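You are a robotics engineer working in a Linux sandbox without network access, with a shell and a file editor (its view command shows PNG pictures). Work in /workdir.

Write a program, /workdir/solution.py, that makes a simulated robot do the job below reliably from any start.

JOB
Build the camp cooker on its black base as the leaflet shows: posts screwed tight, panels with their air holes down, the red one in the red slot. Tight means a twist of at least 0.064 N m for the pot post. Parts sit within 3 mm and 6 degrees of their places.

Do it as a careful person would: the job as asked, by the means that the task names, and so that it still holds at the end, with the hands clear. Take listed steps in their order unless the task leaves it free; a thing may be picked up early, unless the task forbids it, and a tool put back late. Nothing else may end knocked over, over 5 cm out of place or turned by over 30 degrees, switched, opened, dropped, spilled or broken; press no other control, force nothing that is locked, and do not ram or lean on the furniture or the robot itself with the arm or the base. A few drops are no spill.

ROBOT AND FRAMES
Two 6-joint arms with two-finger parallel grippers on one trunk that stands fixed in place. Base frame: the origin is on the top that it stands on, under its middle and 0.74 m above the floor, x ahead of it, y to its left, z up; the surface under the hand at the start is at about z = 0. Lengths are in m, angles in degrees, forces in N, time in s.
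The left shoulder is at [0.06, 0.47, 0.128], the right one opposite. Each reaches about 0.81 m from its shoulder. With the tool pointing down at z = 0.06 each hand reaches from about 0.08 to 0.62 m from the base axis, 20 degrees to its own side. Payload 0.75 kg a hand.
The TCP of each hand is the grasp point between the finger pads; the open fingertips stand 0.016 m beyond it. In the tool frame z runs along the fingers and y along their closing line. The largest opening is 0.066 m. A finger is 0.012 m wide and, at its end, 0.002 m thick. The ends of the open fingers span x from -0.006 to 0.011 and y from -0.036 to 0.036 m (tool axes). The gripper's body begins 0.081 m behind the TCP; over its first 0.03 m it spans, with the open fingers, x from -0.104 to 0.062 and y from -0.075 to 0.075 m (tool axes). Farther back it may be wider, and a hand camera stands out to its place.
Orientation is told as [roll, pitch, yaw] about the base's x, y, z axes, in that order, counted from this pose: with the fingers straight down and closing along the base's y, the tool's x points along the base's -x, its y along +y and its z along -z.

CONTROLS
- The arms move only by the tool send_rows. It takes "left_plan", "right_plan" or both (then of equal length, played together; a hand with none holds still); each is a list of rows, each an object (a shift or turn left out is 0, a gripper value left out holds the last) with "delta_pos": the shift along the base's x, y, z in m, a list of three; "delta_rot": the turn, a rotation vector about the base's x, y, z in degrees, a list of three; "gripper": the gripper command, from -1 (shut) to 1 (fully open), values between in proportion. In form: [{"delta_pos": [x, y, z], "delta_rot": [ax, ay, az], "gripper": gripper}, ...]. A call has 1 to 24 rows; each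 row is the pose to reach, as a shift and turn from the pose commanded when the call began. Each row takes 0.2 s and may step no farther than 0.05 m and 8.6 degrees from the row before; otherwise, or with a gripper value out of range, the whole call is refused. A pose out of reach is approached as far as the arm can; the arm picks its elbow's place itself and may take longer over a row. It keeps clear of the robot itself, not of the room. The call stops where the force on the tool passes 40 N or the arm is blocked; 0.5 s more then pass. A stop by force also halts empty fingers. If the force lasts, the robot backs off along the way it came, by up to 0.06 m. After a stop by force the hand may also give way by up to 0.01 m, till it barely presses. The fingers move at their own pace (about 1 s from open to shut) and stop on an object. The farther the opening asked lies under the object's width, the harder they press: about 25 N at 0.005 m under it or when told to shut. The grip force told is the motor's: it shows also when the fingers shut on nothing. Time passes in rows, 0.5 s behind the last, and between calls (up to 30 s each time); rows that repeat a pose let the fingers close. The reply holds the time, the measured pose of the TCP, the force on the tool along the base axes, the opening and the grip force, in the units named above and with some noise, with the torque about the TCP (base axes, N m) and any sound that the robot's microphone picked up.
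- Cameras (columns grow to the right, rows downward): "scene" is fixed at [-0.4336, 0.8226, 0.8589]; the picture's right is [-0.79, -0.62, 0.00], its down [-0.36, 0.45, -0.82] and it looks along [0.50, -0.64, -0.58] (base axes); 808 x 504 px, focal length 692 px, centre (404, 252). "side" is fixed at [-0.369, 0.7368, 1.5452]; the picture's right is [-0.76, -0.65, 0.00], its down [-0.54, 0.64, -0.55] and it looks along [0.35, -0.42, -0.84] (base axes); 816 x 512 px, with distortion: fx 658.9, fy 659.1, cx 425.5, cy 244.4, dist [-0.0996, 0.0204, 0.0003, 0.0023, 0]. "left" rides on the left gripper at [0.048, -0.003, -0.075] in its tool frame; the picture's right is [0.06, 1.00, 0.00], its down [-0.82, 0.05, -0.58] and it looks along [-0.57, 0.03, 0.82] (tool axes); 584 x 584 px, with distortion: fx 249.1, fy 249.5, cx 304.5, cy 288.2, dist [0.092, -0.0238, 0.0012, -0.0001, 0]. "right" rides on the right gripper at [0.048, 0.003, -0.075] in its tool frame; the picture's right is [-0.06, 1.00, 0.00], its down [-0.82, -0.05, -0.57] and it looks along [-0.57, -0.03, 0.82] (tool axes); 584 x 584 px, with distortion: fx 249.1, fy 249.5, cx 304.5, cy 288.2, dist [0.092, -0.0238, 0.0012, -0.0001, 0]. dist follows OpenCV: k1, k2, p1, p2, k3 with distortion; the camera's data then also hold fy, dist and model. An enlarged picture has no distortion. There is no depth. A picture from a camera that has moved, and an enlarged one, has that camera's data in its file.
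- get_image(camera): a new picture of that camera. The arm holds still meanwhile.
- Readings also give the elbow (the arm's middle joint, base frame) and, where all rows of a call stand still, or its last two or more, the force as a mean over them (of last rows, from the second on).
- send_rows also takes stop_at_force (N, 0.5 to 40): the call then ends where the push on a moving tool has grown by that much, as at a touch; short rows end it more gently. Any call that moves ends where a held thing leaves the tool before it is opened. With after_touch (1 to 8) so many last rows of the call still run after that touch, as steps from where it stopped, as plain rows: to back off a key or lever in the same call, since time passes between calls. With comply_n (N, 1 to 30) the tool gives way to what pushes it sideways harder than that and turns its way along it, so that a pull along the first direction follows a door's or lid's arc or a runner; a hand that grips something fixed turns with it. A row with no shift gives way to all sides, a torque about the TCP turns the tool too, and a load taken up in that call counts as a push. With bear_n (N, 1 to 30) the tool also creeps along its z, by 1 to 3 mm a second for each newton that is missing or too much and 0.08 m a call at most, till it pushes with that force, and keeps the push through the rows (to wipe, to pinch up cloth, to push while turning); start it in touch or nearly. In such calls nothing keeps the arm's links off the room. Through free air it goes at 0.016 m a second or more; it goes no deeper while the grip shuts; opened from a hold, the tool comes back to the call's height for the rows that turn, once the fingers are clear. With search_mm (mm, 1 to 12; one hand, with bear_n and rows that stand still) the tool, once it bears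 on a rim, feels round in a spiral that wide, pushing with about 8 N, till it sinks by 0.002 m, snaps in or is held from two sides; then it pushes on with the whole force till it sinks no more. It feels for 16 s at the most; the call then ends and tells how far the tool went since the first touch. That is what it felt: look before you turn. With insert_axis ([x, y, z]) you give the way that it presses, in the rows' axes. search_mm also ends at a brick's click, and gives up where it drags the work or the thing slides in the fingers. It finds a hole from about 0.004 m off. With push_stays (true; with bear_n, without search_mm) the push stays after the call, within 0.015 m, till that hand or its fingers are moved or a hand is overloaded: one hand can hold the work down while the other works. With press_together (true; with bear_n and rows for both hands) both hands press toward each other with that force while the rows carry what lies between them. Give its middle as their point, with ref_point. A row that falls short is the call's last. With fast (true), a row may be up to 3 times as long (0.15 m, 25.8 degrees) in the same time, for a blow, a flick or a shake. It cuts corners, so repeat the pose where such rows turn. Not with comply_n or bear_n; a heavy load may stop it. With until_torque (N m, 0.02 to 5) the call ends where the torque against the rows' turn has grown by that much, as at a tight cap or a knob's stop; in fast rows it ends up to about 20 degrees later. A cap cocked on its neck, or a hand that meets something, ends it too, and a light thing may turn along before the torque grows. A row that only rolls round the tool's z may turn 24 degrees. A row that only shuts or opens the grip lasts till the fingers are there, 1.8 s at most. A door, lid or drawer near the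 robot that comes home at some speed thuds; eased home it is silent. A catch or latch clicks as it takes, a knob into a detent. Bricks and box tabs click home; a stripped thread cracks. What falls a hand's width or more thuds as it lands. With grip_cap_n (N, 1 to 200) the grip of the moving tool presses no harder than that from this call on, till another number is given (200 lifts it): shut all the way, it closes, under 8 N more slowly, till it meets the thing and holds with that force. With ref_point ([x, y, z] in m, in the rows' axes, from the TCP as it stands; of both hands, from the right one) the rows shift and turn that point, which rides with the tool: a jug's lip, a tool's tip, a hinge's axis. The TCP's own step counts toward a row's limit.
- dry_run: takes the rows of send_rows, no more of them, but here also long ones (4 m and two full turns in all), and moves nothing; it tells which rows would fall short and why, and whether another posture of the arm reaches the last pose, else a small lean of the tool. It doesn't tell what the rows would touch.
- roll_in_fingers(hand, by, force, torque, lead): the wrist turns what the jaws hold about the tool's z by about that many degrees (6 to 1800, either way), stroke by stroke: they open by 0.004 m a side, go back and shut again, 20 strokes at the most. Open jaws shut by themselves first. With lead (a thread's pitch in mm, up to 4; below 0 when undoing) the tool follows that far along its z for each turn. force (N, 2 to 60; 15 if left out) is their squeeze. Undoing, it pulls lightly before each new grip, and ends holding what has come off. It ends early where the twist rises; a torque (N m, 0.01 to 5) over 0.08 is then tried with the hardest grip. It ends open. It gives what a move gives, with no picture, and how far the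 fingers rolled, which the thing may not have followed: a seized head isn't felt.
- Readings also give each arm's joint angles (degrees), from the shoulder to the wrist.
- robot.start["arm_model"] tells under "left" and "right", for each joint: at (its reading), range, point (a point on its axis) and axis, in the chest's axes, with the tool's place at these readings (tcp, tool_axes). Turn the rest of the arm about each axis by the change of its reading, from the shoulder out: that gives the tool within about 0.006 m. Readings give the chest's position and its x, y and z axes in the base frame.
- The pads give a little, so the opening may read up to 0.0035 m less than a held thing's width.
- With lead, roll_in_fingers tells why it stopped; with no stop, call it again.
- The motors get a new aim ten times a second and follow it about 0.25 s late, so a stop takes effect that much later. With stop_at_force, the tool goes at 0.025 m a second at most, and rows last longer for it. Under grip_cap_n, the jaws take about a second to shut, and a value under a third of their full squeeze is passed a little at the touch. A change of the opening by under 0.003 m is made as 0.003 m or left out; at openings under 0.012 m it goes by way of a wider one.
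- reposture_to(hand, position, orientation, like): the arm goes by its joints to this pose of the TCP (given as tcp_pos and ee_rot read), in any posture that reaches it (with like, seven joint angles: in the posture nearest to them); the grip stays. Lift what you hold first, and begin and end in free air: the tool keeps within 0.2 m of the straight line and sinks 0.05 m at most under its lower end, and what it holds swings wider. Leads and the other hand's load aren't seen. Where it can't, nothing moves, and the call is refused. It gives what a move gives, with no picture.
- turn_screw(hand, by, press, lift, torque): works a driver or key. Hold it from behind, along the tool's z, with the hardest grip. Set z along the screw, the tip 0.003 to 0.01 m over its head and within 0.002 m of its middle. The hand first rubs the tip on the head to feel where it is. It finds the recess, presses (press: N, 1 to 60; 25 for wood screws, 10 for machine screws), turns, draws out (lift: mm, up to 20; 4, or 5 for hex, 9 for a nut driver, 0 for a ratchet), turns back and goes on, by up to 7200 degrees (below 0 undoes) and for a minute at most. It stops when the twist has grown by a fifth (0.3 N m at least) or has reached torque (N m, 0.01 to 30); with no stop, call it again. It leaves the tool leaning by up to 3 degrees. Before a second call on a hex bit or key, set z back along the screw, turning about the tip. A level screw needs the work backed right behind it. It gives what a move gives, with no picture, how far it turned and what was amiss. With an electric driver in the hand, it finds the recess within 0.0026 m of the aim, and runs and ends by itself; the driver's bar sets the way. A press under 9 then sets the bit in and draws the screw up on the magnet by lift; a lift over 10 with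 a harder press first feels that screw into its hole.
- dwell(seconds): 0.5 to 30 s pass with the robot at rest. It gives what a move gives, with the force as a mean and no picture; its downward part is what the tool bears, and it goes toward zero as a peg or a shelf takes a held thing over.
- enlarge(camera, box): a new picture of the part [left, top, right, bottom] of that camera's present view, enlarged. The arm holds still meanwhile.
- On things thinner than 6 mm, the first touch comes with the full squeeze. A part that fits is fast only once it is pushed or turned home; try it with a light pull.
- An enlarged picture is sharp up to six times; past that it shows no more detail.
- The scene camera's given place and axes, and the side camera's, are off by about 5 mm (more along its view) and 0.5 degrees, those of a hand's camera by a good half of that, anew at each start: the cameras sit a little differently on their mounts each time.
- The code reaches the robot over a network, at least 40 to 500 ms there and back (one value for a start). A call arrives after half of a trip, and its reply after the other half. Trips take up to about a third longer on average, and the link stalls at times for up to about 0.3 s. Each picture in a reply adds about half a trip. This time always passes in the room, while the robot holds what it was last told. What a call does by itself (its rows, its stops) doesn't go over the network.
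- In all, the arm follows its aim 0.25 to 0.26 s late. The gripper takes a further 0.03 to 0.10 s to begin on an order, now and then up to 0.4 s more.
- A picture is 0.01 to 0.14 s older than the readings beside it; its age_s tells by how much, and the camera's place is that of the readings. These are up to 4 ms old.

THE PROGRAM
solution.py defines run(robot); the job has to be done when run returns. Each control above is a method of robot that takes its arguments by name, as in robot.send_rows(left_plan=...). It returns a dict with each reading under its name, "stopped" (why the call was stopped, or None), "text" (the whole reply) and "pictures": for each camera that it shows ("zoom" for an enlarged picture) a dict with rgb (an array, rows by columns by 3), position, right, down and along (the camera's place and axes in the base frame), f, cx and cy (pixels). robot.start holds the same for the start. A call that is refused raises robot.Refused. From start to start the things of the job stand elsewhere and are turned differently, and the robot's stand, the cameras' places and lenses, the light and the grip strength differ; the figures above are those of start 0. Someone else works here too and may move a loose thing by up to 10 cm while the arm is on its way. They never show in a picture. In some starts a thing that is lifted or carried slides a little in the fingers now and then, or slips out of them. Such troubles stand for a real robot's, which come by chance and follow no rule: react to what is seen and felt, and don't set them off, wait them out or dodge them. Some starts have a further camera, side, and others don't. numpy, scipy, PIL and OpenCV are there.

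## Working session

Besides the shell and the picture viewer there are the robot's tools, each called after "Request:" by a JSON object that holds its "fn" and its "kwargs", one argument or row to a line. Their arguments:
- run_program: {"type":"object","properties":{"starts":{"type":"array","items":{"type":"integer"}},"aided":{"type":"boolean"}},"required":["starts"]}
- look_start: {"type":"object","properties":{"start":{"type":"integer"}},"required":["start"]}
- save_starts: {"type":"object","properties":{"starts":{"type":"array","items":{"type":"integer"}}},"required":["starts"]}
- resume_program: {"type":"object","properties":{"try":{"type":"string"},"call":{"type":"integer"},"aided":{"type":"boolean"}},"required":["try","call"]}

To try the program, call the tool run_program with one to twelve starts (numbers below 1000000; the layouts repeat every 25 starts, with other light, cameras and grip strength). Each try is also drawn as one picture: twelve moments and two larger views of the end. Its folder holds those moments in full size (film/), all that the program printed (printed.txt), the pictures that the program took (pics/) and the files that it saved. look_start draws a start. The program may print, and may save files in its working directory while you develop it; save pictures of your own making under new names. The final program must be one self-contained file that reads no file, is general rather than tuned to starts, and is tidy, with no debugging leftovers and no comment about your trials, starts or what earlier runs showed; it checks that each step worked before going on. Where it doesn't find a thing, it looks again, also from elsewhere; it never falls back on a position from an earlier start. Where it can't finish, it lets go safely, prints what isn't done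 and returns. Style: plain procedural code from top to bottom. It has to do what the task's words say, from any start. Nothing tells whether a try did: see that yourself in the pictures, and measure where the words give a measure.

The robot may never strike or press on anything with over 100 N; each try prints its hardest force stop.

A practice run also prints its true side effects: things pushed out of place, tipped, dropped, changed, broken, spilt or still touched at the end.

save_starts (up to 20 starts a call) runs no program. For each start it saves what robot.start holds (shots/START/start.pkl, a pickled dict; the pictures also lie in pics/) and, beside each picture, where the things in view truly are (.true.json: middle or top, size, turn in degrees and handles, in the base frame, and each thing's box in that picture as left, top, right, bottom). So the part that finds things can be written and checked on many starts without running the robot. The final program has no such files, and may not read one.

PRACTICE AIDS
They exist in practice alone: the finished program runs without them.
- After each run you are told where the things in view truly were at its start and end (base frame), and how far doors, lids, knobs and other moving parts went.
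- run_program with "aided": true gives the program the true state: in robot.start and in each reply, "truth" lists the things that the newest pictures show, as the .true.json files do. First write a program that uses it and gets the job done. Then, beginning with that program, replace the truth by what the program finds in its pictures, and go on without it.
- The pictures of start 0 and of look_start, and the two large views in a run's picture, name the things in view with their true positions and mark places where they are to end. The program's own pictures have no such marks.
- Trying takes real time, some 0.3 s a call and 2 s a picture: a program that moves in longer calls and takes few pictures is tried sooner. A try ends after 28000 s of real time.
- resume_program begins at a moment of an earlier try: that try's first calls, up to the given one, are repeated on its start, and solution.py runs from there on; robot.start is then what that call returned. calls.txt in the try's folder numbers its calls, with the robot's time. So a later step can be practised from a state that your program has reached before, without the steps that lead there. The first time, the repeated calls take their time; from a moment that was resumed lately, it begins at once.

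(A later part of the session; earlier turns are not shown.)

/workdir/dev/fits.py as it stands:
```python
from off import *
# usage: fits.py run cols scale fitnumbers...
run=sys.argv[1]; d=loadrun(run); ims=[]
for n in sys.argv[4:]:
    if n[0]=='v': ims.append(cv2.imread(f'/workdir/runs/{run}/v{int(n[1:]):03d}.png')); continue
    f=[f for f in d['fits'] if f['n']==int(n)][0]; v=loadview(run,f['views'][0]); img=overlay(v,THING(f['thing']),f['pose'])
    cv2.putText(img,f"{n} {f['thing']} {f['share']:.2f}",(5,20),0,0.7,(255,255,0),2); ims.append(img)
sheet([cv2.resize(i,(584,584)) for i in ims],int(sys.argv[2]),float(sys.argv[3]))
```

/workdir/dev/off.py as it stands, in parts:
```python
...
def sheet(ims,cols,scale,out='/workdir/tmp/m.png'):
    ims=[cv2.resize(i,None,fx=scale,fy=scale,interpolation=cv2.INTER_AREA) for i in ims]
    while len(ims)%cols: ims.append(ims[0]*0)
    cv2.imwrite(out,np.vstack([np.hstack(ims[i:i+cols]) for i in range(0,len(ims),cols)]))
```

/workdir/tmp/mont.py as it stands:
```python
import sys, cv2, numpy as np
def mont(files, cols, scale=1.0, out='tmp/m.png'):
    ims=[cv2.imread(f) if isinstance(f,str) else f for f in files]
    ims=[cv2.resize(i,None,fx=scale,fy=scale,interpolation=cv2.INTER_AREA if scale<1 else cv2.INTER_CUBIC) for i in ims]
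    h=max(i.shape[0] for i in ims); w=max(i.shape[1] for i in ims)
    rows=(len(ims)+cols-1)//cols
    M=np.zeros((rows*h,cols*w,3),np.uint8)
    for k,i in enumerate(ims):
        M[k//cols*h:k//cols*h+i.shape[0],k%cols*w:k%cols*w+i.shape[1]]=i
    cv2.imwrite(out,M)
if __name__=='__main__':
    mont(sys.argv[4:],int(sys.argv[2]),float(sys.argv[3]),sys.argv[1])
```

```bash
cd /workdir; ls runs | tail -4; sed -n '/== tall panel at -60/,$p' runs/028_start102/trace.txt | grep -v examine | awk '/look_for/{print;exit}1' | cut -c1-175
```

```text
028_start101
028_start102
028_start104
028_start105
== tall panel at -60 degrees c392 t722
 take tall panel c392 t722 left cost 3.1 at [397.9 154.7 9.8] grip [0.0 0.0 77.0] lean 0
   grip   c394 t729 22 -> 21.9 0.1N
      fit173 c396 v[120] tall panel share 0.99 n 89 at [397.06 153.     9.43] tilt 6.4 d [-1.48 -1.24  1.02 -0.91  1.01  0.17]
   creep  c397 t736 off [0.4 0.5 -1.3 -0.3 -0.1 -0.0] z 94.7 F [0.7 -0.8 0.8]
   settle c397 t736 off [0.4 0.5 -1.3 -0.3 -0.1 -0.0] z 94.7 F [0.7 -0.8 0.8]
   grip   c398 t738 0 -> 1.0 32.9N
   creep  c399 t740 off [-2.0 1.1 -3.7 0.6 0.3 0.2] z 122.3 F [-0.1 0.4 -2.8]
      fit174 c400 v[121] tall panel share 0.90 n 44 at [395.58 162.48  39.5 ] tilt 0.6 d [ 1.7  -0.18  2.9  -0.09 -0.6   0.14]
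 put c400 t740 [-39.0 67.5 10.0]
      fit175 c403 v[122] base share 0.79 n 155 at [335.24 -47.58   8.65] tilt 0.1 d [-0.11  0.29  0.08 -0.01  0.07  0.04]
      fit176 c404 v[123] tall panel share 0.84 n 41 at [297.98  16.86  51.9 ] tilt 0.4 d [ 0.41  0.32 -0.01  0.25 -0.26 -0.03]
   creep  c405 t754 off [0.0 0.3 -1.4 0.1 0.0 -0.1] z 117.6 F [2.9 -4.3 0.0]
   settle c405 t754 off [0.0 0.5 -1.4 0.1 0.0 -0.1] z 117.6 F [2.9 -4.3 0.0]
   creep  c406 t756 off [-0.7 -0.7 3.3 -0.1 0.0 -0.1] z 102.3 F [0.7 -1.0 9.2]
      fit177 c407 v[124] tall panel share 0.49 n 23 at [287.88  15.    19.03] tilt 4.7 d [-5.4  -2.71  0.11 -2.47  3.88  0.26]
      fit178 c407 v[124] tall panel share 0.60 n 28 at [295.08  19.2   19.56] tilt 0.8 d [ 1.8   1.49  0.65  0.89  0.14 -0.45]
   off_seat beside 1.2 above 0.9 tilt 0.8
 release c407 t756
   creep  c408 t757 off [-1.3 -1.2 -1.5 0.3 0.3 -0.3] z 102.4 F [1.8 -4.5 0.8]
   settle c410 t760 off [-0.3 -0.2 -1.3 0.1 0.2 -0.1] z 102.6 F [1.5 -5.3 -0.6]
   grip   c411 t761 14 -> 13.8 0.1N
   creep  c412 t763 off [0.8 2.5 -1.3 0.3 0.0 0.5] z 131.3 F [0.8 -0.2 -2.0]
      fit179 c413 v[125] base share 0.84 n 200 at [335.48 -47.66   8.93] tilt 0.2 d [-0.26 -0.13  0.48  0.    0.15  0.01]
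      fit180 c414 v[126] tall panel share 0.40 n 36 at [296.11  22.28  16.93] tilt 2.4 d [ 0.03 -0.55 -0.28 -0.49 -0.1  -0.3 ]
      fit181 c417 v[127] base share 0.88 n 176 at [335.02 -47.79   9.12] tilt 0.1 d [ 0.03  0.47  0.75  0.09 -0.05  0.09]
      fit182 c418 v[126, 128] tall panel share 0.68 n 114 at [295.4   18.93  18.74] tilt 6.4 d [-0.87 -3.11 -1.01 -2.1   0.75  0.02]
   off_seat beside 160.3 above -0.6 tilt 6.4
 seated False c418 t773
   TRUTH tall panel [-79.8 138.3 -0.5] yaw -149.0 tilt 6 base [0.336, -0.055, 0.02] -89.0 panels [6]
 take tall panel c418 t773 right cost 5.8 at [295.4 18.9 18.7] grip [0.0 0.0 77.0] lean 10
   grip   c420 t779 22 -> 22.1 0.1N
      fit183 c422 v[129] tall panel share 0.92 n 78 at [293.39  18.03  19.63] tilt 6.6 d [-0.8  -0.81  0.84 -0.51  0.39 -0.26]
   creep  c423 t787 off [-1.3 -0.1 -1.7 -0.3 -0.1 0.0] z 104.8 F [1.1 4.0 0.6]
   settle c424 t788 off [-0.2 -0.4 -1.7 0.2 0.2 -0.1] z 104.8 F [1.9 4.1 0.0]
   grip   c425 t790 0 -> 0.9 33.4N
   creep  c426 t792 off [-0.6 -1.3 -4.4 -0.6 0.4 -0.3] z 132.1 F [0.6 0.5 -1.6]
      fit184 c427 v[130] tall panel share 0.66 n 25 at [288.05  22.25  46.22] tilt 1.6 d [-0.65 -0.88 -0.3  -0.52  0.75  0.21]
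      fit185 c427 v[130] tall panel share 0.82 n 31 at [300.28  29.1   42.92] tilt 6.3 d [11.58  5.97 -3.6   2.33 -6.47 -0.01]
 put c427 t792 [39.0 -67.5 10.0]
      fit186 c429 v[131] base share 0.77 n 137 at [335.04 -47.7    8.52] tilt 0.1 d [-0.13  0.07 -0.48 -0.01 -0.09  0.04]
      fit187 c430 v[132] tall panel share 0.68 n 26 at [ 375.12 -114.63   49.01] tilt 1.2 d [ 1.36  0.58 -0.36  0.73 -1.32  0.01]
      fit188 c430 v[132] tall panel share 0.92 n 33 at [ 367.26 -120.18   57.65] tilt 4.1 d [-6.5  -4.98  8.28 -1.41  3.51  0.11]
   creep  c431 t800 off [0.0 -0.1 -0.6 0.0 0.5 0.2] z 116.4 F [1.7 2.2 0.2]
   settle c431 t800 off [-0.6 -0.0 -0.6 0.0 0.5 0.2] z 116.4 F [1.7 2.2 0.2]
   creep  c432 t802 off [5.5 3.6 12.5 1.4 -1.7 0.6] z 109.5 F [4.2 2.4 13.0]
      fit189 c433 v[133] tall panel share 0.88 n 30 at [ 377.52 -113.14   29.09] tilt 4.3 d [-6.44 -4.53  1.01 -3.62  5.39  0.22]
   off_seat beside 4.6 above 10.4 tilt 4.3
   creep  c434 t804 off [-0.3 0.6 -0.9 -0.1 -0.0 0.9] z 117.9 F [2.2 2.5 -0.8]
      fit190 c435 v[134] base share 0.89 n 115 at [334.9  -47.96   8.4 ] tilt 0.1 d [-0.17  0.23 -0.16  0.02 -0.11  0.02]
      fit191 c436 v[135] tall panel share 0.86 n 31 at [ 375.65 -113.95   37.84] tilt 0.4 d [ 0.28  0.27  0.46  0.28 -0.29  0.01]
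   creep  c437 t806 off [0.1 1.0 2.1 0.3 -0.4 0.4] z 117.1 F [-1.3 -1.4 -0.2]
   settle c439 t808 off [-0.7 -0.8 -1.2 -0.2 0.2 -0.2] z 113.8 F [-1.5 -2.6 0.1]
   creep  c440 t810 off [4.1 2.5 14.1 1.6 -1.2 -0.2] z 109.2 F [-1.3 -1.1 14.8]
      fit192 c441 v[136] tall panel share 0.89 n 32 at [ 377.58 -112.71   29.92] tilt 2.3 d [-4.15 -2.92  0.3  -2.28  3.43  0.2 ]
   off_seat beside 3.7 above 11.5 tilt 2.3
   creep  c442 t812 off [0.3 -0.1 0.2 0.1 -0.0 0.1] z 117.6 F [2.2 2.7 -0.6]
      fit193 c443 v[137] base share 0.88 n 121 at [334.97 -47.82   8.44] tilt 0.2 d [ 0.14  0.09 -0.19 -0.11 -0.15 -0.03]
      fit194 c444 v[138] tall panel share 0.91 n 31 at [ 376.37 -114.41   38.51] tilt 0.5 d [ 0.27  0.12  0.47  0.24 -0.25  0.06]
   creep  c445 t814 off [0.5 0.6 1.5 0.3 -0.2 0.1] z 115.5 F [-0.7 -1.1 -0.8]
   settle c447 t816 off [0.4 1.3 0.3 0.2 -0.1 0.2] z 114.3 F [0.5 -0.7 0.8]
   creep  c448 t819 off [2.0 2.6 15.3 1.3 -1.2 0.4] z 109.3 F [-2.1 -2.9 16.3]
      fit195 c449 v[139] tall panel share 0.74 n 26 at [ 377.31 -112.13   30.59] tilt 0.9 d [-2.31 -1.5  -0.27 -1.33  2.02  0.13]
      fit196 c449 v[139] tall panel share 0.97 n 29 at [ 368.39 -117.81   26.36] tilt 8.1 d [-11.22  -7.18  -4.5   -5.27   8.27   0.12]
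   off_seat beside 2.7 above 7.5 tilt 8.1
   creep  c450 t821 off [-2.0 0.6 -0.6 0.0 0.4 0.4] z 120.6 F [2.1 1.6 -0.1]
      fit197 c451 v[140] base share 0.82 n 143 at [334.84 -47.66   8.67] tilt 0.2 d [-0.11  0.18 -0.15 -0.16 -0.11  0.06]
      fit198 c452 v[141] tall panel share 0.84 n 27 at [ 375.67 -112.91   38.95] tilt 1.9 d [ 2.55  1.66  1.66  1.32 -1.78  0.01]
   creep  c453 t823 off [-1.1 -0.7 -1.1 -0.3 0.0 -0.1] z 115.9 F [-1.5 -0.9 -0.8]
   settle c454 t824 off [-0.5 -0.4 -1.1 -0.1 0.2 -0.0] z 116.0 F [-1.4 -0.9 -0.7]
   creep  c455 t827 off [4.4 2.8 12.0 1.2 -1.2 0.2] z 109.0 F [2.2 0.1 9.0]
      fit199 c456 v[142] tall panel share 0.84 n 27 at [ 380.04 -110.44   27.82] tilt 1.6 d [-2.51 -1.67  0.02 -1.88  2.65 -0.  ]
   off_seat beside 6.4 above 9.1 tilt 1.6
   creep  c457 t829 off [0.7 1.0 1.2 0.3 0.1 0.2] z 120.2 F [2.8 2.2 -0.2]
      fit200 c458 v[143] base share 0.82 n 140 at [334.68 -47.96   8.54] tilt 0.2 d [-0.01  0.04 -0.05 -0.09 -0.19  0.  ]
      fit201 c459 v[144] tall panel share 0.84 n 27 at [ 375.04 -113.29   39.21] tilt 1.0 d [-1.28 -0.89 -0.13 -0.52  0.84  0.1 ]
   creep  c460 t831 off [0.0 0.0 1.1 0.1 0.1 0.3] z 117.1 F [2.0 1.9 0.4]
   settle c460 t831 off [-0.0 0.2 1.1 0.1 0.1 0.3] z 117.1 F [2.0 1.9 0.4]
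   creep  c461 t833 off [3.5 2.9 12.5 1.0 -1.4 0.5] z 108.4 F [-0.7 -2.4 14.2]
      fit202 c462 v[145] tall panel share 0.71 n 22 at [ 378.4  -111.23   28.25] tilt 0.9 d [-1.46 -1.02  0.08 -1.41  2.13  0.07]
      fit203 c462 v[145] tall panel share 1.00 n 28 at [ 364.74 -119.87   25.24] tilt 10.4 d [-15.12  -9.66  -2.92  -6.49  10.17  -0.27]
   off_seat beside 4.9 above 6.0 tilt 10.4
   creep  c463 t835 off [-3.6 2.7 -0.5 0.3 0.7 1.4] z 120.8 F [2.2 0.7 -1.0]
      fit204 c464 v[146] base share 0.76 n 71 at [335.25 -47.38   7.43] tilt 0.2 d [ 0.49  0.5  -0.58 -0.12 -0.13  0.39]
      fit205 c465 v[147] tall panel share 0.66 n 21 at [ 370.06 -111.3    37.42] tilt 0.8 d [ 0.65  0.4   0.29  0.27 -0.22  0.07]
      fit206 c465 v[147] tall panel share 0.97 n 33 at [ 366.39 -112.25   36.54] tilt 2.7 d [-3.02 -0.55 -0.58 -0.12  1.97 -0.05]
   creep  c466 t838 off [-2.2 1.3 0.3 0.5 0.3 0.5] z 117.8 F [-0.3 -0.7 1.0]
   settle c468 t840 off [0.5 1.4 0.2 0.3 -0.3 -0.2] z 117.7 F [-1.0 -1.6 -0.8]
   creep  c469 t842 off [-0.3 4.3 14.5 1.1 -1.2 1.0] z 112.0 F [-8.2 -6.4 15.8]
      fit207 c470 v[148] tall panel share 0.66 n 19 at [ 380.35 -107.38   29.62] tilt 2.2 d [ 1.38  1.26  0.59  0.36 -0.52 -0.19]
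      fit208 c470 v[148] tall panel share 0.68 n 19 at [ 386.92 -102.34   32.7 ] tilt 7.2 d [ 7.96  6.3   3.68  3.46 -4.4  -0.12]
   off_seat beside 5.8 above 12.2 tilt 2.2
   creep  c471 t844 off [-0.8 0.8 -0.0 -0.1 -0.2 0.4] z 119.1 F [-0.9 0.3 -2.8]
      fit209 c472 v[149] base share 0.83 n 82 at [334.62 -47.46   8.18] tilt 0.1 d [-0.26  0.25  0.46  0.    0.07 -0.21]
      fit210 c473 v[150] tall panel share 0.94 n 29 at [ 371.66 -117.28   35.63] tilt 2.6 d [-4.3  -3.36 -0.65 -1.42  2.22  0.29]
   creep  c474 t846 off [0.2 0.7 1.5 -0.1 0.3 0.4] z 119.0 F [0.7 -0.6 1.0]
   settle c474 t846 off [-0.2 0.6 1.5 -0.1 0.3 0.4] z 119.0 F [0.7 -0.6 1.0]
   creep  c475 t848 off [2.4 5.5 15.6 1.5 -1.3 0.8] z 112.9 F [-2.1 -2.8 14.4]
      fit211 c476 v[151] tall panel share 0.39 n 9 at [ 378.27 -105.69   30.64] tilt 0.9 d [-1.26 -0.97 -0.25 -0.67  0.88  0.02]
      fit212 c476 v[151] tall panel share 0.91 n 21 at [ 375.23 -108.46   29.1 ] tilt 1.8 d [-4.3  -3.74 -1.79 -2.52  2.78 -0.22]
   off_seat beside 6.0 above 10.9 tilt 1.8
   creep  c477 t850 off [-0.7 2.0 1.2 0.4 -0.1 0.4] z 121.9 F [2.3 2.6 -0.8]
      fit213 c478 v[152] base share 0.86 n 70 at [335.11 -47.51   7.83] tilt 0.1 d [ 0.45  0.56 -0.26  0.05 -0.02 -0.66]
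      fit214 c479 v[153] tall panel share 0.48 n 11 at [ 374.98 -109.25   38.57] tilt 1.0 d [ 0.92  0.7   0.38  0.41 -0.5  -0.01]
      fit215 c479 v[153] tall panel share 0.74 n 17 at [ 374.14 -108.84   39.48] tilt 1.9 d [ 0.08  1.11  1.28  1.27 -0.72  0.26]
   creep  c480 t853 off [-1.6 0.9 -1.7 0.1 -0.0 0.3] z 114.5 F [-1.8 -2.3 -0.2]
   settle c481 t854 off [-0.7 -0.5 -1.1 -0.3 0.2 0.1] z 115.1 F [-2.3 -1.9 -1.3]
   creep  c482 t856 off [-0.1 3.0 12.0 1.1 -1.1 0.4] z 108.1 F [-7.2 -6.2 13.6]
      fit216 c483 v[154] tall panel share 0.43 n 10 at [ 377.36 -110.41   26.99] tilt 1.6 d [ 0.41  0.35  0.09  0.01 -0.   -0.02]
      fit217 c483 v[154] tall panel share 0.76 n 13 at [ 373.41 -114.42   27.22] tilt 2.9 d [-3.53 -3.66  0.33 -3.13  3.14 -0.56]
   off_seat beside 1.7 above 9.3 tilt 2.9
   creep  c484 t858 off [1.3 1.5 3.2 0.7 0.0 0.0] z 120.2 F [2.0 1.9 -0.2]
      fit218 c485 v[155] base share 0.92 n 84 at [335.28 -47.5    7.51] tilt 0.1 d [-0.29 -0.28  0.24  0.03 -0.08  0.09]
      fit219 c486 v[156] tall panel share 0.48 n 10 at [ 377.86 -112.08   38.15] tilt 3.1 d [ 1.4   0.81 -1.63  1.36 -2.08  0.05]
      fit220 c486 v[156] tall panel share 0.82 n 18 at [ 390.31 -102.48   42.06] tilt 10.5 d [13.85 10.41  2.28  5.78 -8.1  -0.64]
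   creep  c487 t861 off [1.8 -1.2 3.1 -0.1 -0.6 -0.6] z 117.4 F [-0.3 -0.8 3.7]
   settle c489 t863 off [1.8 -0.8 2.9 -0.0 -0.1 0.4] z 117.2 F [-0.5 -1.7 11.0]
   creep  c490 t866 off [1.9 3.4 11.9 1.4 -0.8 0.0] z 106.1 F [-2.0 -3.4 18.2]
      fit221 c491 v[157] tall panel share 0.50 n 7 at [ 382.18 -107.05   26.68] tilt 2.5 d [ 0.96  0.92  0.05  0.55 -0.65 -0.08]
      fit222 c491 v[157] tall panel share 0.53 n 19 at [ 388.51 -102.69   17.81] tilt 11.6 d [ 7.28  5.27 -8.82  5.58 -8.44 -0.24]
   off_seat beside 7.7 above -0.6 tilt 11.6
   creep  c492 t868 off [-2.0 -1.0 -5.6 -0.9 0.1 -1.5] z 110.0 F [-1.8 0.5 2.4]
      fit223 c493 v[158] base share 0.62 n 107 at [334.89 -47.42   8.11] tilt 0.3 d [-0.07 -0.11  0.46 -0.05 -0.25 -0.08]
      fit224 c494 v[159] tall panel share 0.37 n 15 at [ 373.35 -117.14   19.51] tilt 1.9 d [-2.05 -1.73  0.65 -0.69  0.95  0.12]
      fit225 c494 v[159] tall panel share 0.55 n 23 at [ 377.09 -115.29   22.52] tilt 9.3 d [ 1.68  0.12  3.66  4.43 -8.81  0.06]
   creep  c495 t871 off [-0.4 -1.0 1.0 -0.4 -0.5 -1.6] z 110.4 F [-3.1 -1.0 6.2]
   settle c496 t872 off [0.1 -1.0 1.0 -0.3 -0.2 -0.7] z 110.4 F [-3.4 -1.3 8.5]
   creep  c497 t874 off [3.8 1.1 8.2 0.8 -0.6 -0.3] z 109.6 F [-1.1 0.9 14.8]
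      fit226 c498 v[160] tall panel share 0.57 n 24 at [ 383.99 -110.13   23.68] tilt 1.4 d [ 1.58  0.72  0.45  0.19 -0.47  0.07]
      fit227 c498 v[160] tall panel share 0.56 n 20 at [ 383.28 -110.62   30.63] tilt 0.9 d [ 0.88  0.23  7.4  -0.92  1.49  0.01]
   off_seat beside 7.6 above 5.6 tilt 1.4
   creep  c499 t876 off [-1.3 -2.4 -9.7 -1.1 1.1 0.0] z 113.5 F [-1.0 1.8 -2.1]
      fit228 c500 v[161] base share 0.77 n 118 at [335.21 -47.48   8.42] tilt 0.2 d [-0.58 -0.1   0.46 -0.13 -0.15  0.05]
      fit229 c501 v[162] tall panel share 0.61 n 27 at [ 372.08 -118.66   27.7 ] tilt 1.6 d [-2.37 -1.5  -0.38  0.01  0.03 -0.04]
      fit230 c501 v[162] tall panel share 0.53 n 24 at [ 386.54 -110.71   31.89] tilt 12.3 d [ 12.1    6.46   3.81   6.88 -12.04  -0.28]
   creep  c502 t878 off [1.2 -2.6 -4.1 -0.8 0.3 -0.3] z 117.0 F [-0.7 1.2 -1.3]
   settle c504 t880 off [0.9 -1.5 0.1 -0.2 0.1 -0.0] z 121.2 F [-0.1 -0.1 -1.2]
   creep  c505 t883 off [2.2 0.2 8.2 0.6 -0.5 -0.0] z 109.2 F [-0.9 -2.0 7.8]
      fit231 c506 v[163] tall panel share 0.49 n 22 at [ 376.42 -112.17   22.91] tilt 1.2 d [-1.05 -0.14 -0.56  0.17 -0.41 -0.38]
      fit232 c506 v[163] tall panel share 0.50 n 22 at [ 372.56 -113.49   16.26] tilt 1.0 d [-4.91 -1.47 -7.21 -0.76  1.5   0.33]
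   off_seat beside 0.6 above 4.5 tilt 0.7
   creep  c507 t885 off [0.6 -0.4 0.8 0.2 -0.0 -0.1] z 124.9 F [-1.0 0.0 -1.2]
      fit233 c508 v[164] base share 0.75 n 126 at [335.23 -47.52   8.26] tilt 0.1 d [-0.22  0.25  0.1  -0.04 -0.09  0.08]
      fit234 c509 v[165] tall panel share 0.40 n 17 at [ 372.19 -116.18   40.1 ] tilt 2.1 d [-2.89 -2.25  0.83 -1.4   1.75  0.07]
      fit235 c509 v[165] tall panel share 0.52 n 26 at [ 376.05 -111.54   25.16] tilt 2.9 d [  0.98   2.4  -14.1    1.39  -2.44   0.55]
   creep  c510 t888 off [1.1 -1.3 -0.6 -0.1 -0.2 -0.5] z 134.1 F [-2.8 -1.7 -1.1]
   settle c511 t889 off [0.5 -0.8 -0.3 -0.1 0.0 0.1] z 134.4 F [-2.1 -2.6 -1.1]
   creep  c512 t891 off [2.1 0.3 5.6 0.4 -0.3 -0.0] z 120.2 F [-1.1 -0.1 6.4]
      fit236 c513 v[166] tall panel share 0.42 n 22 at [ 380.55 -114.58   20.78] tilt 0.4 d [ 0.45  0.1   0.03 -0.12  0.    0.07]
      fit237 c513 v[166] tall panel share 0.49 n 26 at [ 392.91 -106.37   11.11] tilt 17.4 d [ 12.81   8.31  -9.63   9.11 -14.32   0.46]
   off_seat beside 3.2 above 1.9 tilt 0.5
 release c513 t891
   creep  c514 t892 off [0.2 -0.0 0.5 0.0 -0.0 -0.0] z 120.1 F [-0.9 -1.6 -1.0]
   settle c514 t892 off [0.2 -0.0 0.5 0.0 -0.0 -0.0] z 120.1 F [-0.9 -1.6 -1.0]
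   grip   c515 t894 14 -> 13.8 0.0N
   creep  c516 t896 off [1.2 0.2 0.1 0.0 -0.3 0.0] z 150.2 F [0.6 -0.7 -1.5]
      fit238 c517 v[167] base share 0.85 n 126 at [335.49 -47.42   8.22] tilt 0.1 d [-0.16  0.15  0.31 -0.07 -0.08 -0.15]
      fit239 c518 v[168] tall panel share 0.34 n 31 at [ 380.78 -117.82   22.37] tilt 3.5 d [ 0.14 -2.84  0.01 -1.8   0.29 -1.69]
      fit240 c520 v[169] base share 0.86 n 154 at [335.35 -47.58   9.05] tilt 0.0 d [ 0.56 -0.18  1.12  0.04  0.01 -0.18]
      fit241 c521 v[168, 170] tall panel share 0.28 n 49 at [ 382.86 -120.64   16.06] tilt 1.0 d [ 2.95  0.38 -2.12  0.24 -2.43 -0.08]
the tall panel does not show in its seat
   grip   c522 t904 30 -> 29.8 0.1N
 look_for tall panel c523 t905 [ 0.38 -0.12  0.02]
```

```bash
cd /workdir && python3 dev/fits.py 028_start102 4 0.62 174 176 178 180 183 184 185 187 188 189 194 196
```

```text
(no output)
```

View /workdir/tmp/m.png

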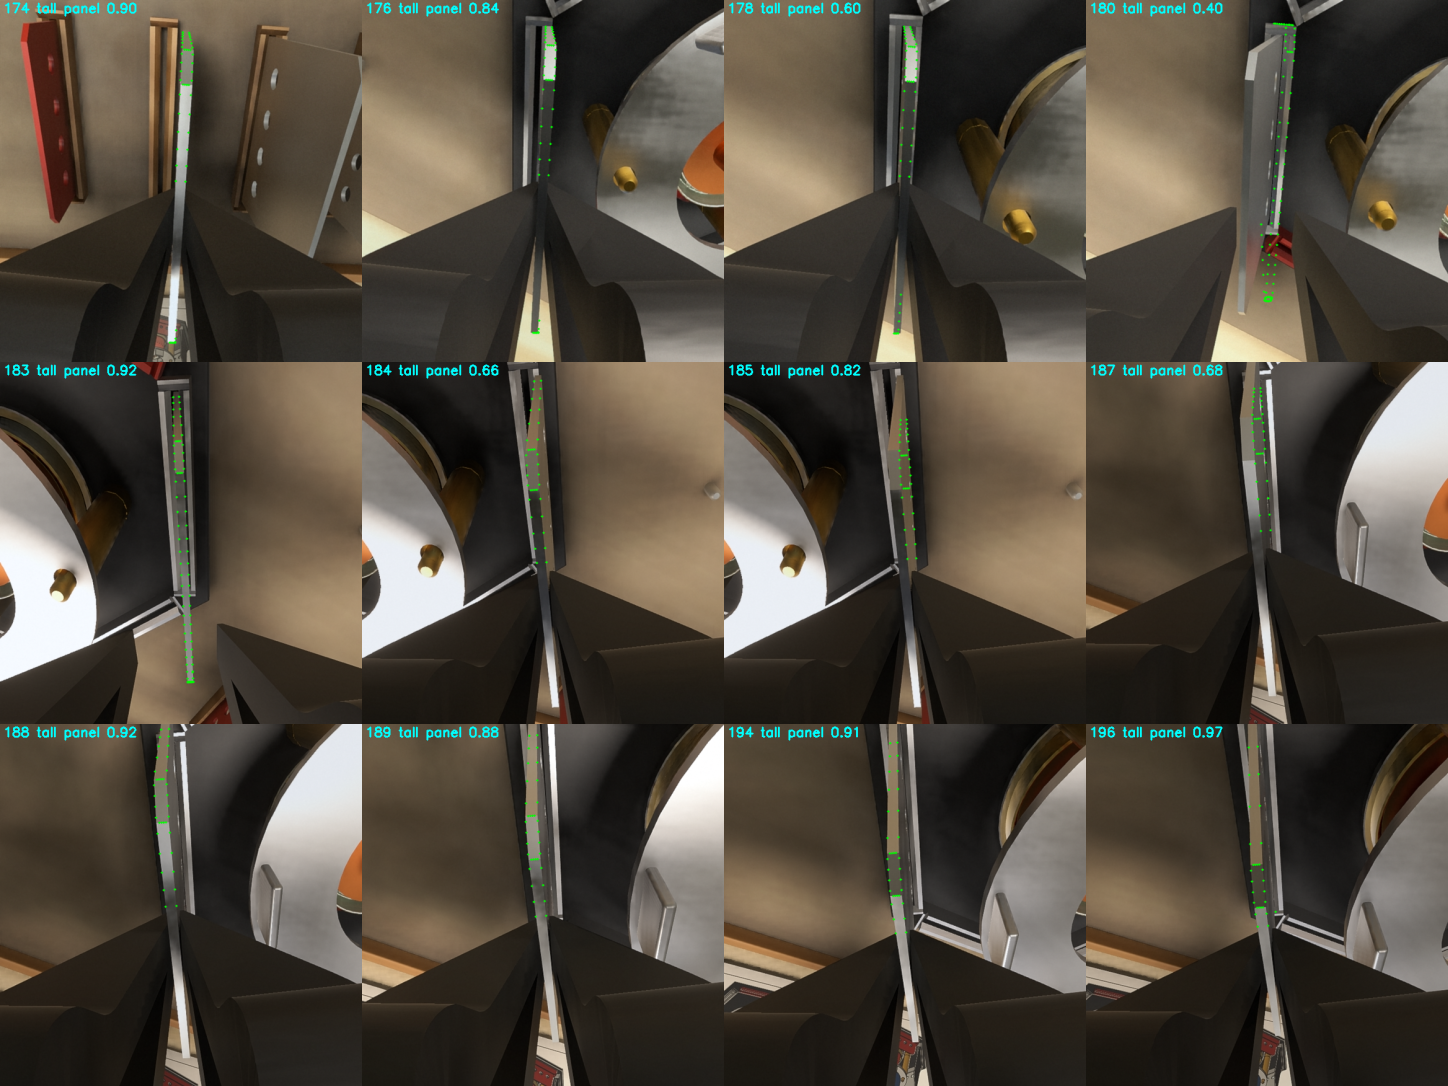

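```bash
cd /workdir && sed -n '/== tall panel at -60/,$p' runs/028_start101/trace.txt | grep -v examine | grep -E 'take|put|release|off_seat|seated|TRUTH|^the|look_for|tall panel share' | cut -c1-150 | head -48
cat > tmp/p3.py <<'Q'
import sys; sys.path.insert(0,'/workdir/dev')
from off import *
ims=[]
for run,ids in (('028_start102',(121,123,124,130,132,133)),):
  for i in ids:
    im=cv2.imread(f'/workdir/runs/{run}/v{i:03d}.png'); ims.append(cv2.resize(im[0:330,235:345],None,fx=2.2,fy=2.2,interpolation=cv2.INTER_CUBIC))
sheet(ims,6,1)
Q
python3 tmp/p3.py
```

```text
 take tall panel c400 t881 left cost 2.8 at [404.7 154.1 9.2] grip [0.0 0.0 77.0] lean 0
      fit182 c404 v[126] tall panel share 0.98 n 88 at [404.46 153.52   9.31] tilt 6.3 d [-1.79 -3.72  0.32 -2.63  1.27  0.14]
      fit183 c410 v[127] tall panel share 0.90 n 38 at [402.86 161.4   38.86] tilt 0.7 d [ 1.14 -0.04  0.93 -0.   -0.79  0.03]
 put c410 t905 [-39.0 67.5 10.0]
      fit185 c414 v[129] tall panel share 0.90 n 38 at [301.35  16.78  50.67] tilt 0.2 d [ 0.03  0.15  0.13  0.09 -0.07  0.05]
      fit186 c419 v[130] tall panel share 0.33 n 14 at [300.91  13.92  30.26] tilt 3.0 d [-0.52 -0.08 -1.05 -1.32  2.06  0.02]
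      fit187 c419 v[130] tall panel share 0.70 n 35 at [300.46  13.28  35.61] tilt 2.5 d [-0.98 -0.72  4.29 -0.49  2.33 -0.08]
   off_seat beside 5.4 above 16.9 tilt 2.5
      fit189 c422 v[132] tall panel share 0.76 n 32 at [305.17  21.93  38.45] tilt 3.2 d [ 4.1   2.6  -1.04  1.59 -2.77  0.07]
      fit190 c427 v[133] tall panel share 0.72 n 29 at [297.35  17.21  23.48] tilt 1.6 d [-0.86 -1.07  1.49 -0.77  1.51 -0.44]
      fit191 c427 v[133] tall panel share 0.90 n 37 at [297.87  17.82  21.43] tilt 0.9 d [-0.33 -0.46 -0.56  0.02  1.2   0.07]
   off_seat beside 1.2 above 2.9 tilt 0.9
 release c427 t938
      fit193 c436 v[135] tall panel share 0.76 n 62 at [296.66  24.74  19.21] tilt 2.3 d [ 0.05 -0.29 -0.32 -0.19 -0.05  0.2 ]
   off_seat beside 163.1 above 0.4 tilt 2.3
      fit195 c440 v[135, 137] tall panel share 0.87 n 149 at [298.92  20.53  18.44] tilt 5.5 d [ 0.9   0.21 -1.25  0.23 -0.63  0.13]
   off_seat beside 160.9 above -0.5 tilt 5.5
 seated False c440 t962
   TRUTH tall panel [-79.8 139.3 -0.5] yaw -149.0 tilt 6 base [0.332, -0.055, 0.02] -89.0 panels [6]
 take tall panel c440 t962 right cost 5.6 at [298.9 20.5 18.4] grip [0.0 0.0 77.0] lean 10
      fit196 c444 v[138] tall panel share 0.89 n 76 at [293.43  20.74  20.49] tilt 3.9 d [-2.47 -0.4   2.24 -0.08  1.08  0.14]
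      fit197 c450 v[139] tall panel share 0.51 n 24 at [295.31  24.53  44.92] tilt 0.5 d [ 1.44  0.38  0.71 -0.   -0.04  0.22]
      fit198 c450 v[139] tall panel share 0.60 n 28 at [293.15  23.2   42.42] tilt 2.5 d [-0.71 -0.95 -1.79 -0.67  1.95 -0.08]
 put c450 t986 [39.0 -67.5 10.0]
      fit200 c453 v[141] tall panel share 0.70 n 32 at [ 377.83 -114.28   54.96] tilt 0.4 d [-0.85 -0.39  3.49  0.06 -0.19 -0.04]
      fit201 c453 v[141] tall panel share 0.57 n 25 at [ 372.44 -118.3    56.88] tilt 8.0 d [-6.24 -4.4   5.42 -4.74  6.61 -0.29]
      fit202 c458 v[142] tall panel share 0.43 n 20 at [ 387.14 -106.81   30.19] tilt 4.1 d [ 3.2   1.52 -0.24  1.39 -2.14  0.26]
      fit203 c458 v[142] tall panel share 0.42 n 20 at [ 380.87 -111.04   40.75] tilt 6.2 d [-3.07 -2.71 10.32 -4.17  6.48 -0.34]
   off_seat beside 4.0 above 11.1 tilt 1.7
      fit205 c461 v[144] tall panel share 0.80 n 37 at [ 379.81 -115.09   38.35] tilt 0.4 d [-0.75 -0.32  1.09 -0.1   0.24 -0.04]
      fit206 c466 v[145] tall panel share 0.30 n 14 at [ 388.11 -106.52   30.76] tilt 5.6 d [ 4.73  3.53 -0.25  2.25 -3.25 -0.16]
      fit207 c466 v[145] tall panel share 0.60 n 24 at [ 377.71 -115.64   32.56] tilt 9.9 d [-5.67 -5.59  1.55 -6.54  9.51 -0.37]
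   off_seat beside 3.5 above 13.3 tilt 9.9
      fit209 c469 v[147] tall panel share 0.41 n 17 at [ 380.52 -115.16   40.59] tilt 0.3 d [-0.04 -0.04 -0.02 -0.2   0.09  0.06]
      fit210 c469 v[147] tall panel share 0.65 n 30 at [ 390.7  -107.67   39.1 ] tilt 14.1 d [ 10.14   7.46  -1.52   8.01 -11.76   0.45]
      fit211 c474 v[148] tall panel share 0.26 n 10 at [ 381.08 -111.22   20.15] tilt 0.9 d [ 0.18  0.69  0.42  0.36 -0.41 -0.23]
      fit212 c474 v[148] tall panel share 0.69 n 27 at [ 372.26 -119.4    21.29] tilt 13.3 d [-8.64 -7.49  1.57 -7.67 11.26 -0.41]
   off_seat beside 0.9 above 1.5 tilt 13.3
 release c474 t1026
      fit214 c483 v[150] tall panel share 0.69 n 58 at [ 384.54 -122.01   25.66] tilt 0.4 d [ 1.16 -2.55  0.13 -1.78 -0.88  0.06]
   off_seat beside 9.4 above 7.0 tilt 0.4
      fit216 c486 v[150, 152] tall panel share 0.41 n 69 at [ 385.72 -110.94   25.17] tilt 6.7 d [ 1.91  0.58  0.64  0.35 -1.02  0.04]
the tall panel does not show in its seat
 look_for tall panel c488 t1052 [ 0.38 -0.12  0.03]
      fit217 c493 v[153, 154] tall panel share 0.40 n 54 at [495.51 -83.19  10.41] tilt 14.6 d [-2.   -2.1  -0.08 -2.31  2.47  2.27]
      fit218 c493 v[153] tall panel share 0.00 n 0 at [ 531.77 -284.37   11.13] tilt 12.1 d [0. 0. 0. 0. 0. 0.]
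      fit219 c493 v[153, 154] tall panel share 0.42 n 70 at [ 480.74 -174.66    9.35] tilt 9.9 d [-1.6   0.4  -1.3  -0.32  0.4   0.86]
      fit220 c493 v[153, 154] tall panel share 0.38 n 63 at [ 486.82 -138.6    11.  ] tilt 13.0 d [ 0.01 -2.24  0.3  -2.    0.   -2.13]
```

View /workdir/tmp/m.png

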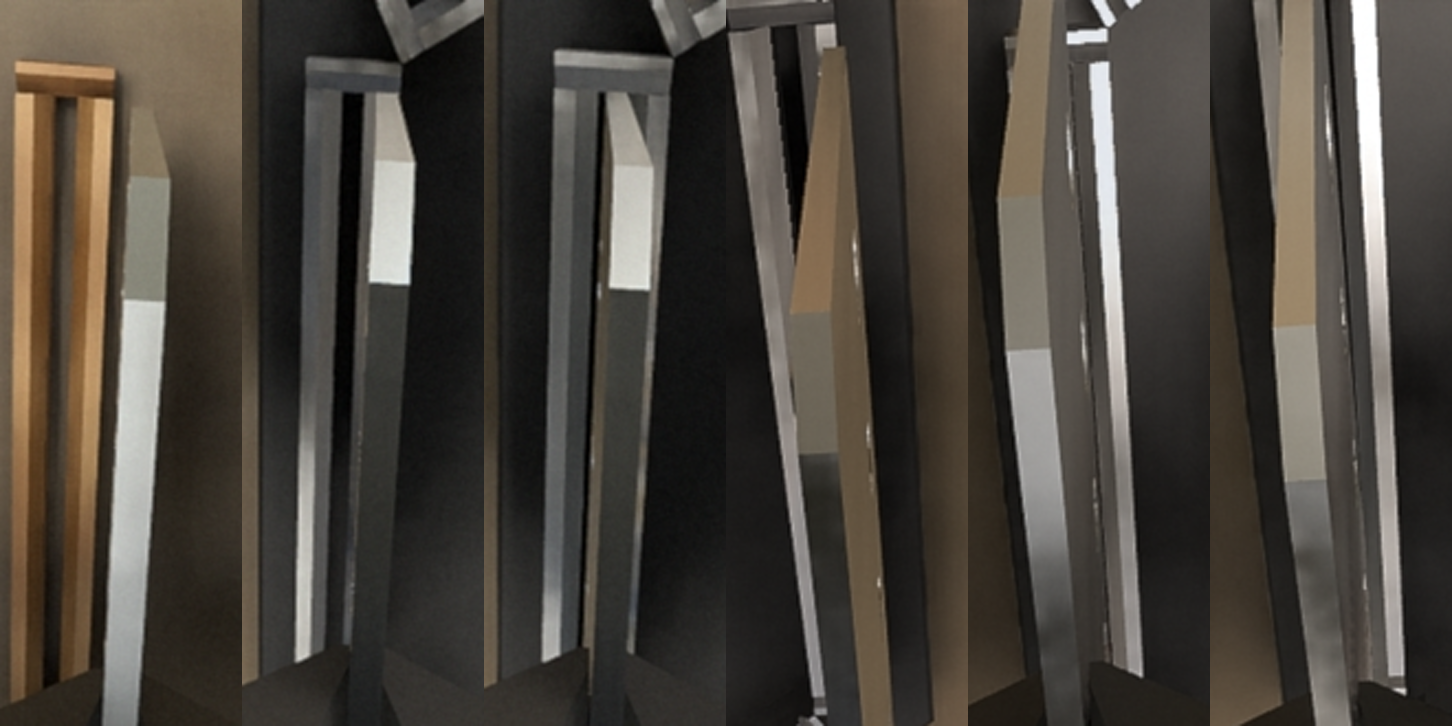

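```bash
cd /workdir && sed -n '/== tall panel at -60/,$p' runs/028_start101/trace.txt | sed -n '2,24p' | cut -c1-160; python3 dev/fits.py 028_start101 4 0.62 182 183 185 186 189 191 193 196; ls tmp/*.png | head -40
```

```text
 take tall panel c400 t881 left cost 2.8 at [404.7 154.1 9.2] grip [0.0 0.0 77.0] lean 0
   grip   c402 t890 22 -> 22.1 0.1N
      fit182 c404 v[126] tall panel share 0.98 n 88 at [404.46 153.52   9.31] tilt 6.3 d [-1.79 -3.72  0.32 -2.63  1.27  0.14]
   creep  c405 t898 off [-0.5 2.0 0.1 -0.2 -0.1 0.3] z 96.0 F [1.7 -1.3 1.0]
   settle c407 t901 off [1.0 -0.2 -0.6 0.2 0.1 0.1] z 95.3 F [-2.2 2.3 -0.1]
   grip   c408 t903 0 -> 1.1 27.2N
   creep  c409 t905 off [-1.2 0.2 -1.6 0.0 0.1 -0.2] z 124.3 F [-1.0 -0.8 -1.7]
      fit183 c410 v[127] tall panel share 0.90 n 38 at [402.86 161.4   38.86] tilt 0.7 d [ 1.14 -0.04  0.93 -0.   -0.79  0.03]
 put c410 t905 [-39.0 67.5 10.0]
      fit184 c413 v[128] base share 0.94 n 167 at [339.81 -46.99   8.68] tilt 0.1 d [-0.13  0.22  0.12 -0.    0.07 -0.23]
      fit185 c414 v[129] tall panel share 0.90 n 38 at [301.35  16.78  50.67] tilt 0.2 d [ 0.03  0.15  0.13  0.09 -0.07  0.05]
   creep  c415 t921 off [-1.2 0.7 -2.1 -0.1 -0.0 -0.0] z 119.2 F [2.3 -3.9 0.4]
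   settle c417 t924 off [0.1 -0.2 -0.7 0.1 -0.0 -0.0] z 120.6 F [-2.4 4.7 -1.3]
   creep  c418 t926 off [1.9 -3.2 15.6 -1.5 -0.8 -0.1] z 116.9 F [-0.9 -0.1 15.2]
      fit186 c419 v[130] tall panel share 0.33 n 14 at [300.91  13.92  30.26] tilt 3.0 d [-0.52 -0.08 -1.05 -1.32  2.06  0.02]
      fit187 c419 v[130] tall panel share 0.70 n 35 at [300.46  13.28  35.61] tilt 2.5 d [-0.98 -0.72  4.29 -0.49  2.33 -0.08]
   off_seat beside 5.4 above 16.9 tilt 2.5
   creep  c420 t929 off [1.1 0.3 0.1 -0.1 -0.0 -0.1] z 120.2 F [-0.1 1.7 -1.8]
      fit188 c421 v[131] base share 0.89 n 165 at [339.6  -46.93   8.56] tilt 0.0 d [-0.16  0.08  0.49 -0.02  0.03 -0.03]
      fit189 c422 v[132] tall panel share 0.76 n 32 at [305.17  21.93  38.45] tilt 3.2 d [ 4.1   2.6  -1.04  1.59 -2.77  0.07]
   creep  c423 t932 off [1.0 -0.2 1.5 -0.0 -0.1 0.0] z 120.2 F [0.5 -2.3 -1.2]
   settle c425 t935 off [0.6 1.0 -1.5 0.1 -0.1 0.0] z 117.2 F [2.5 -3.9 -0.6]
   creep  c426 t938 off [-0.4 -0.5 6.4 -0.4 -0.3 -0.1] z 105.1 F [-0.9 2.6 8.5]
tmp/m.png
tmp/m2.png
```

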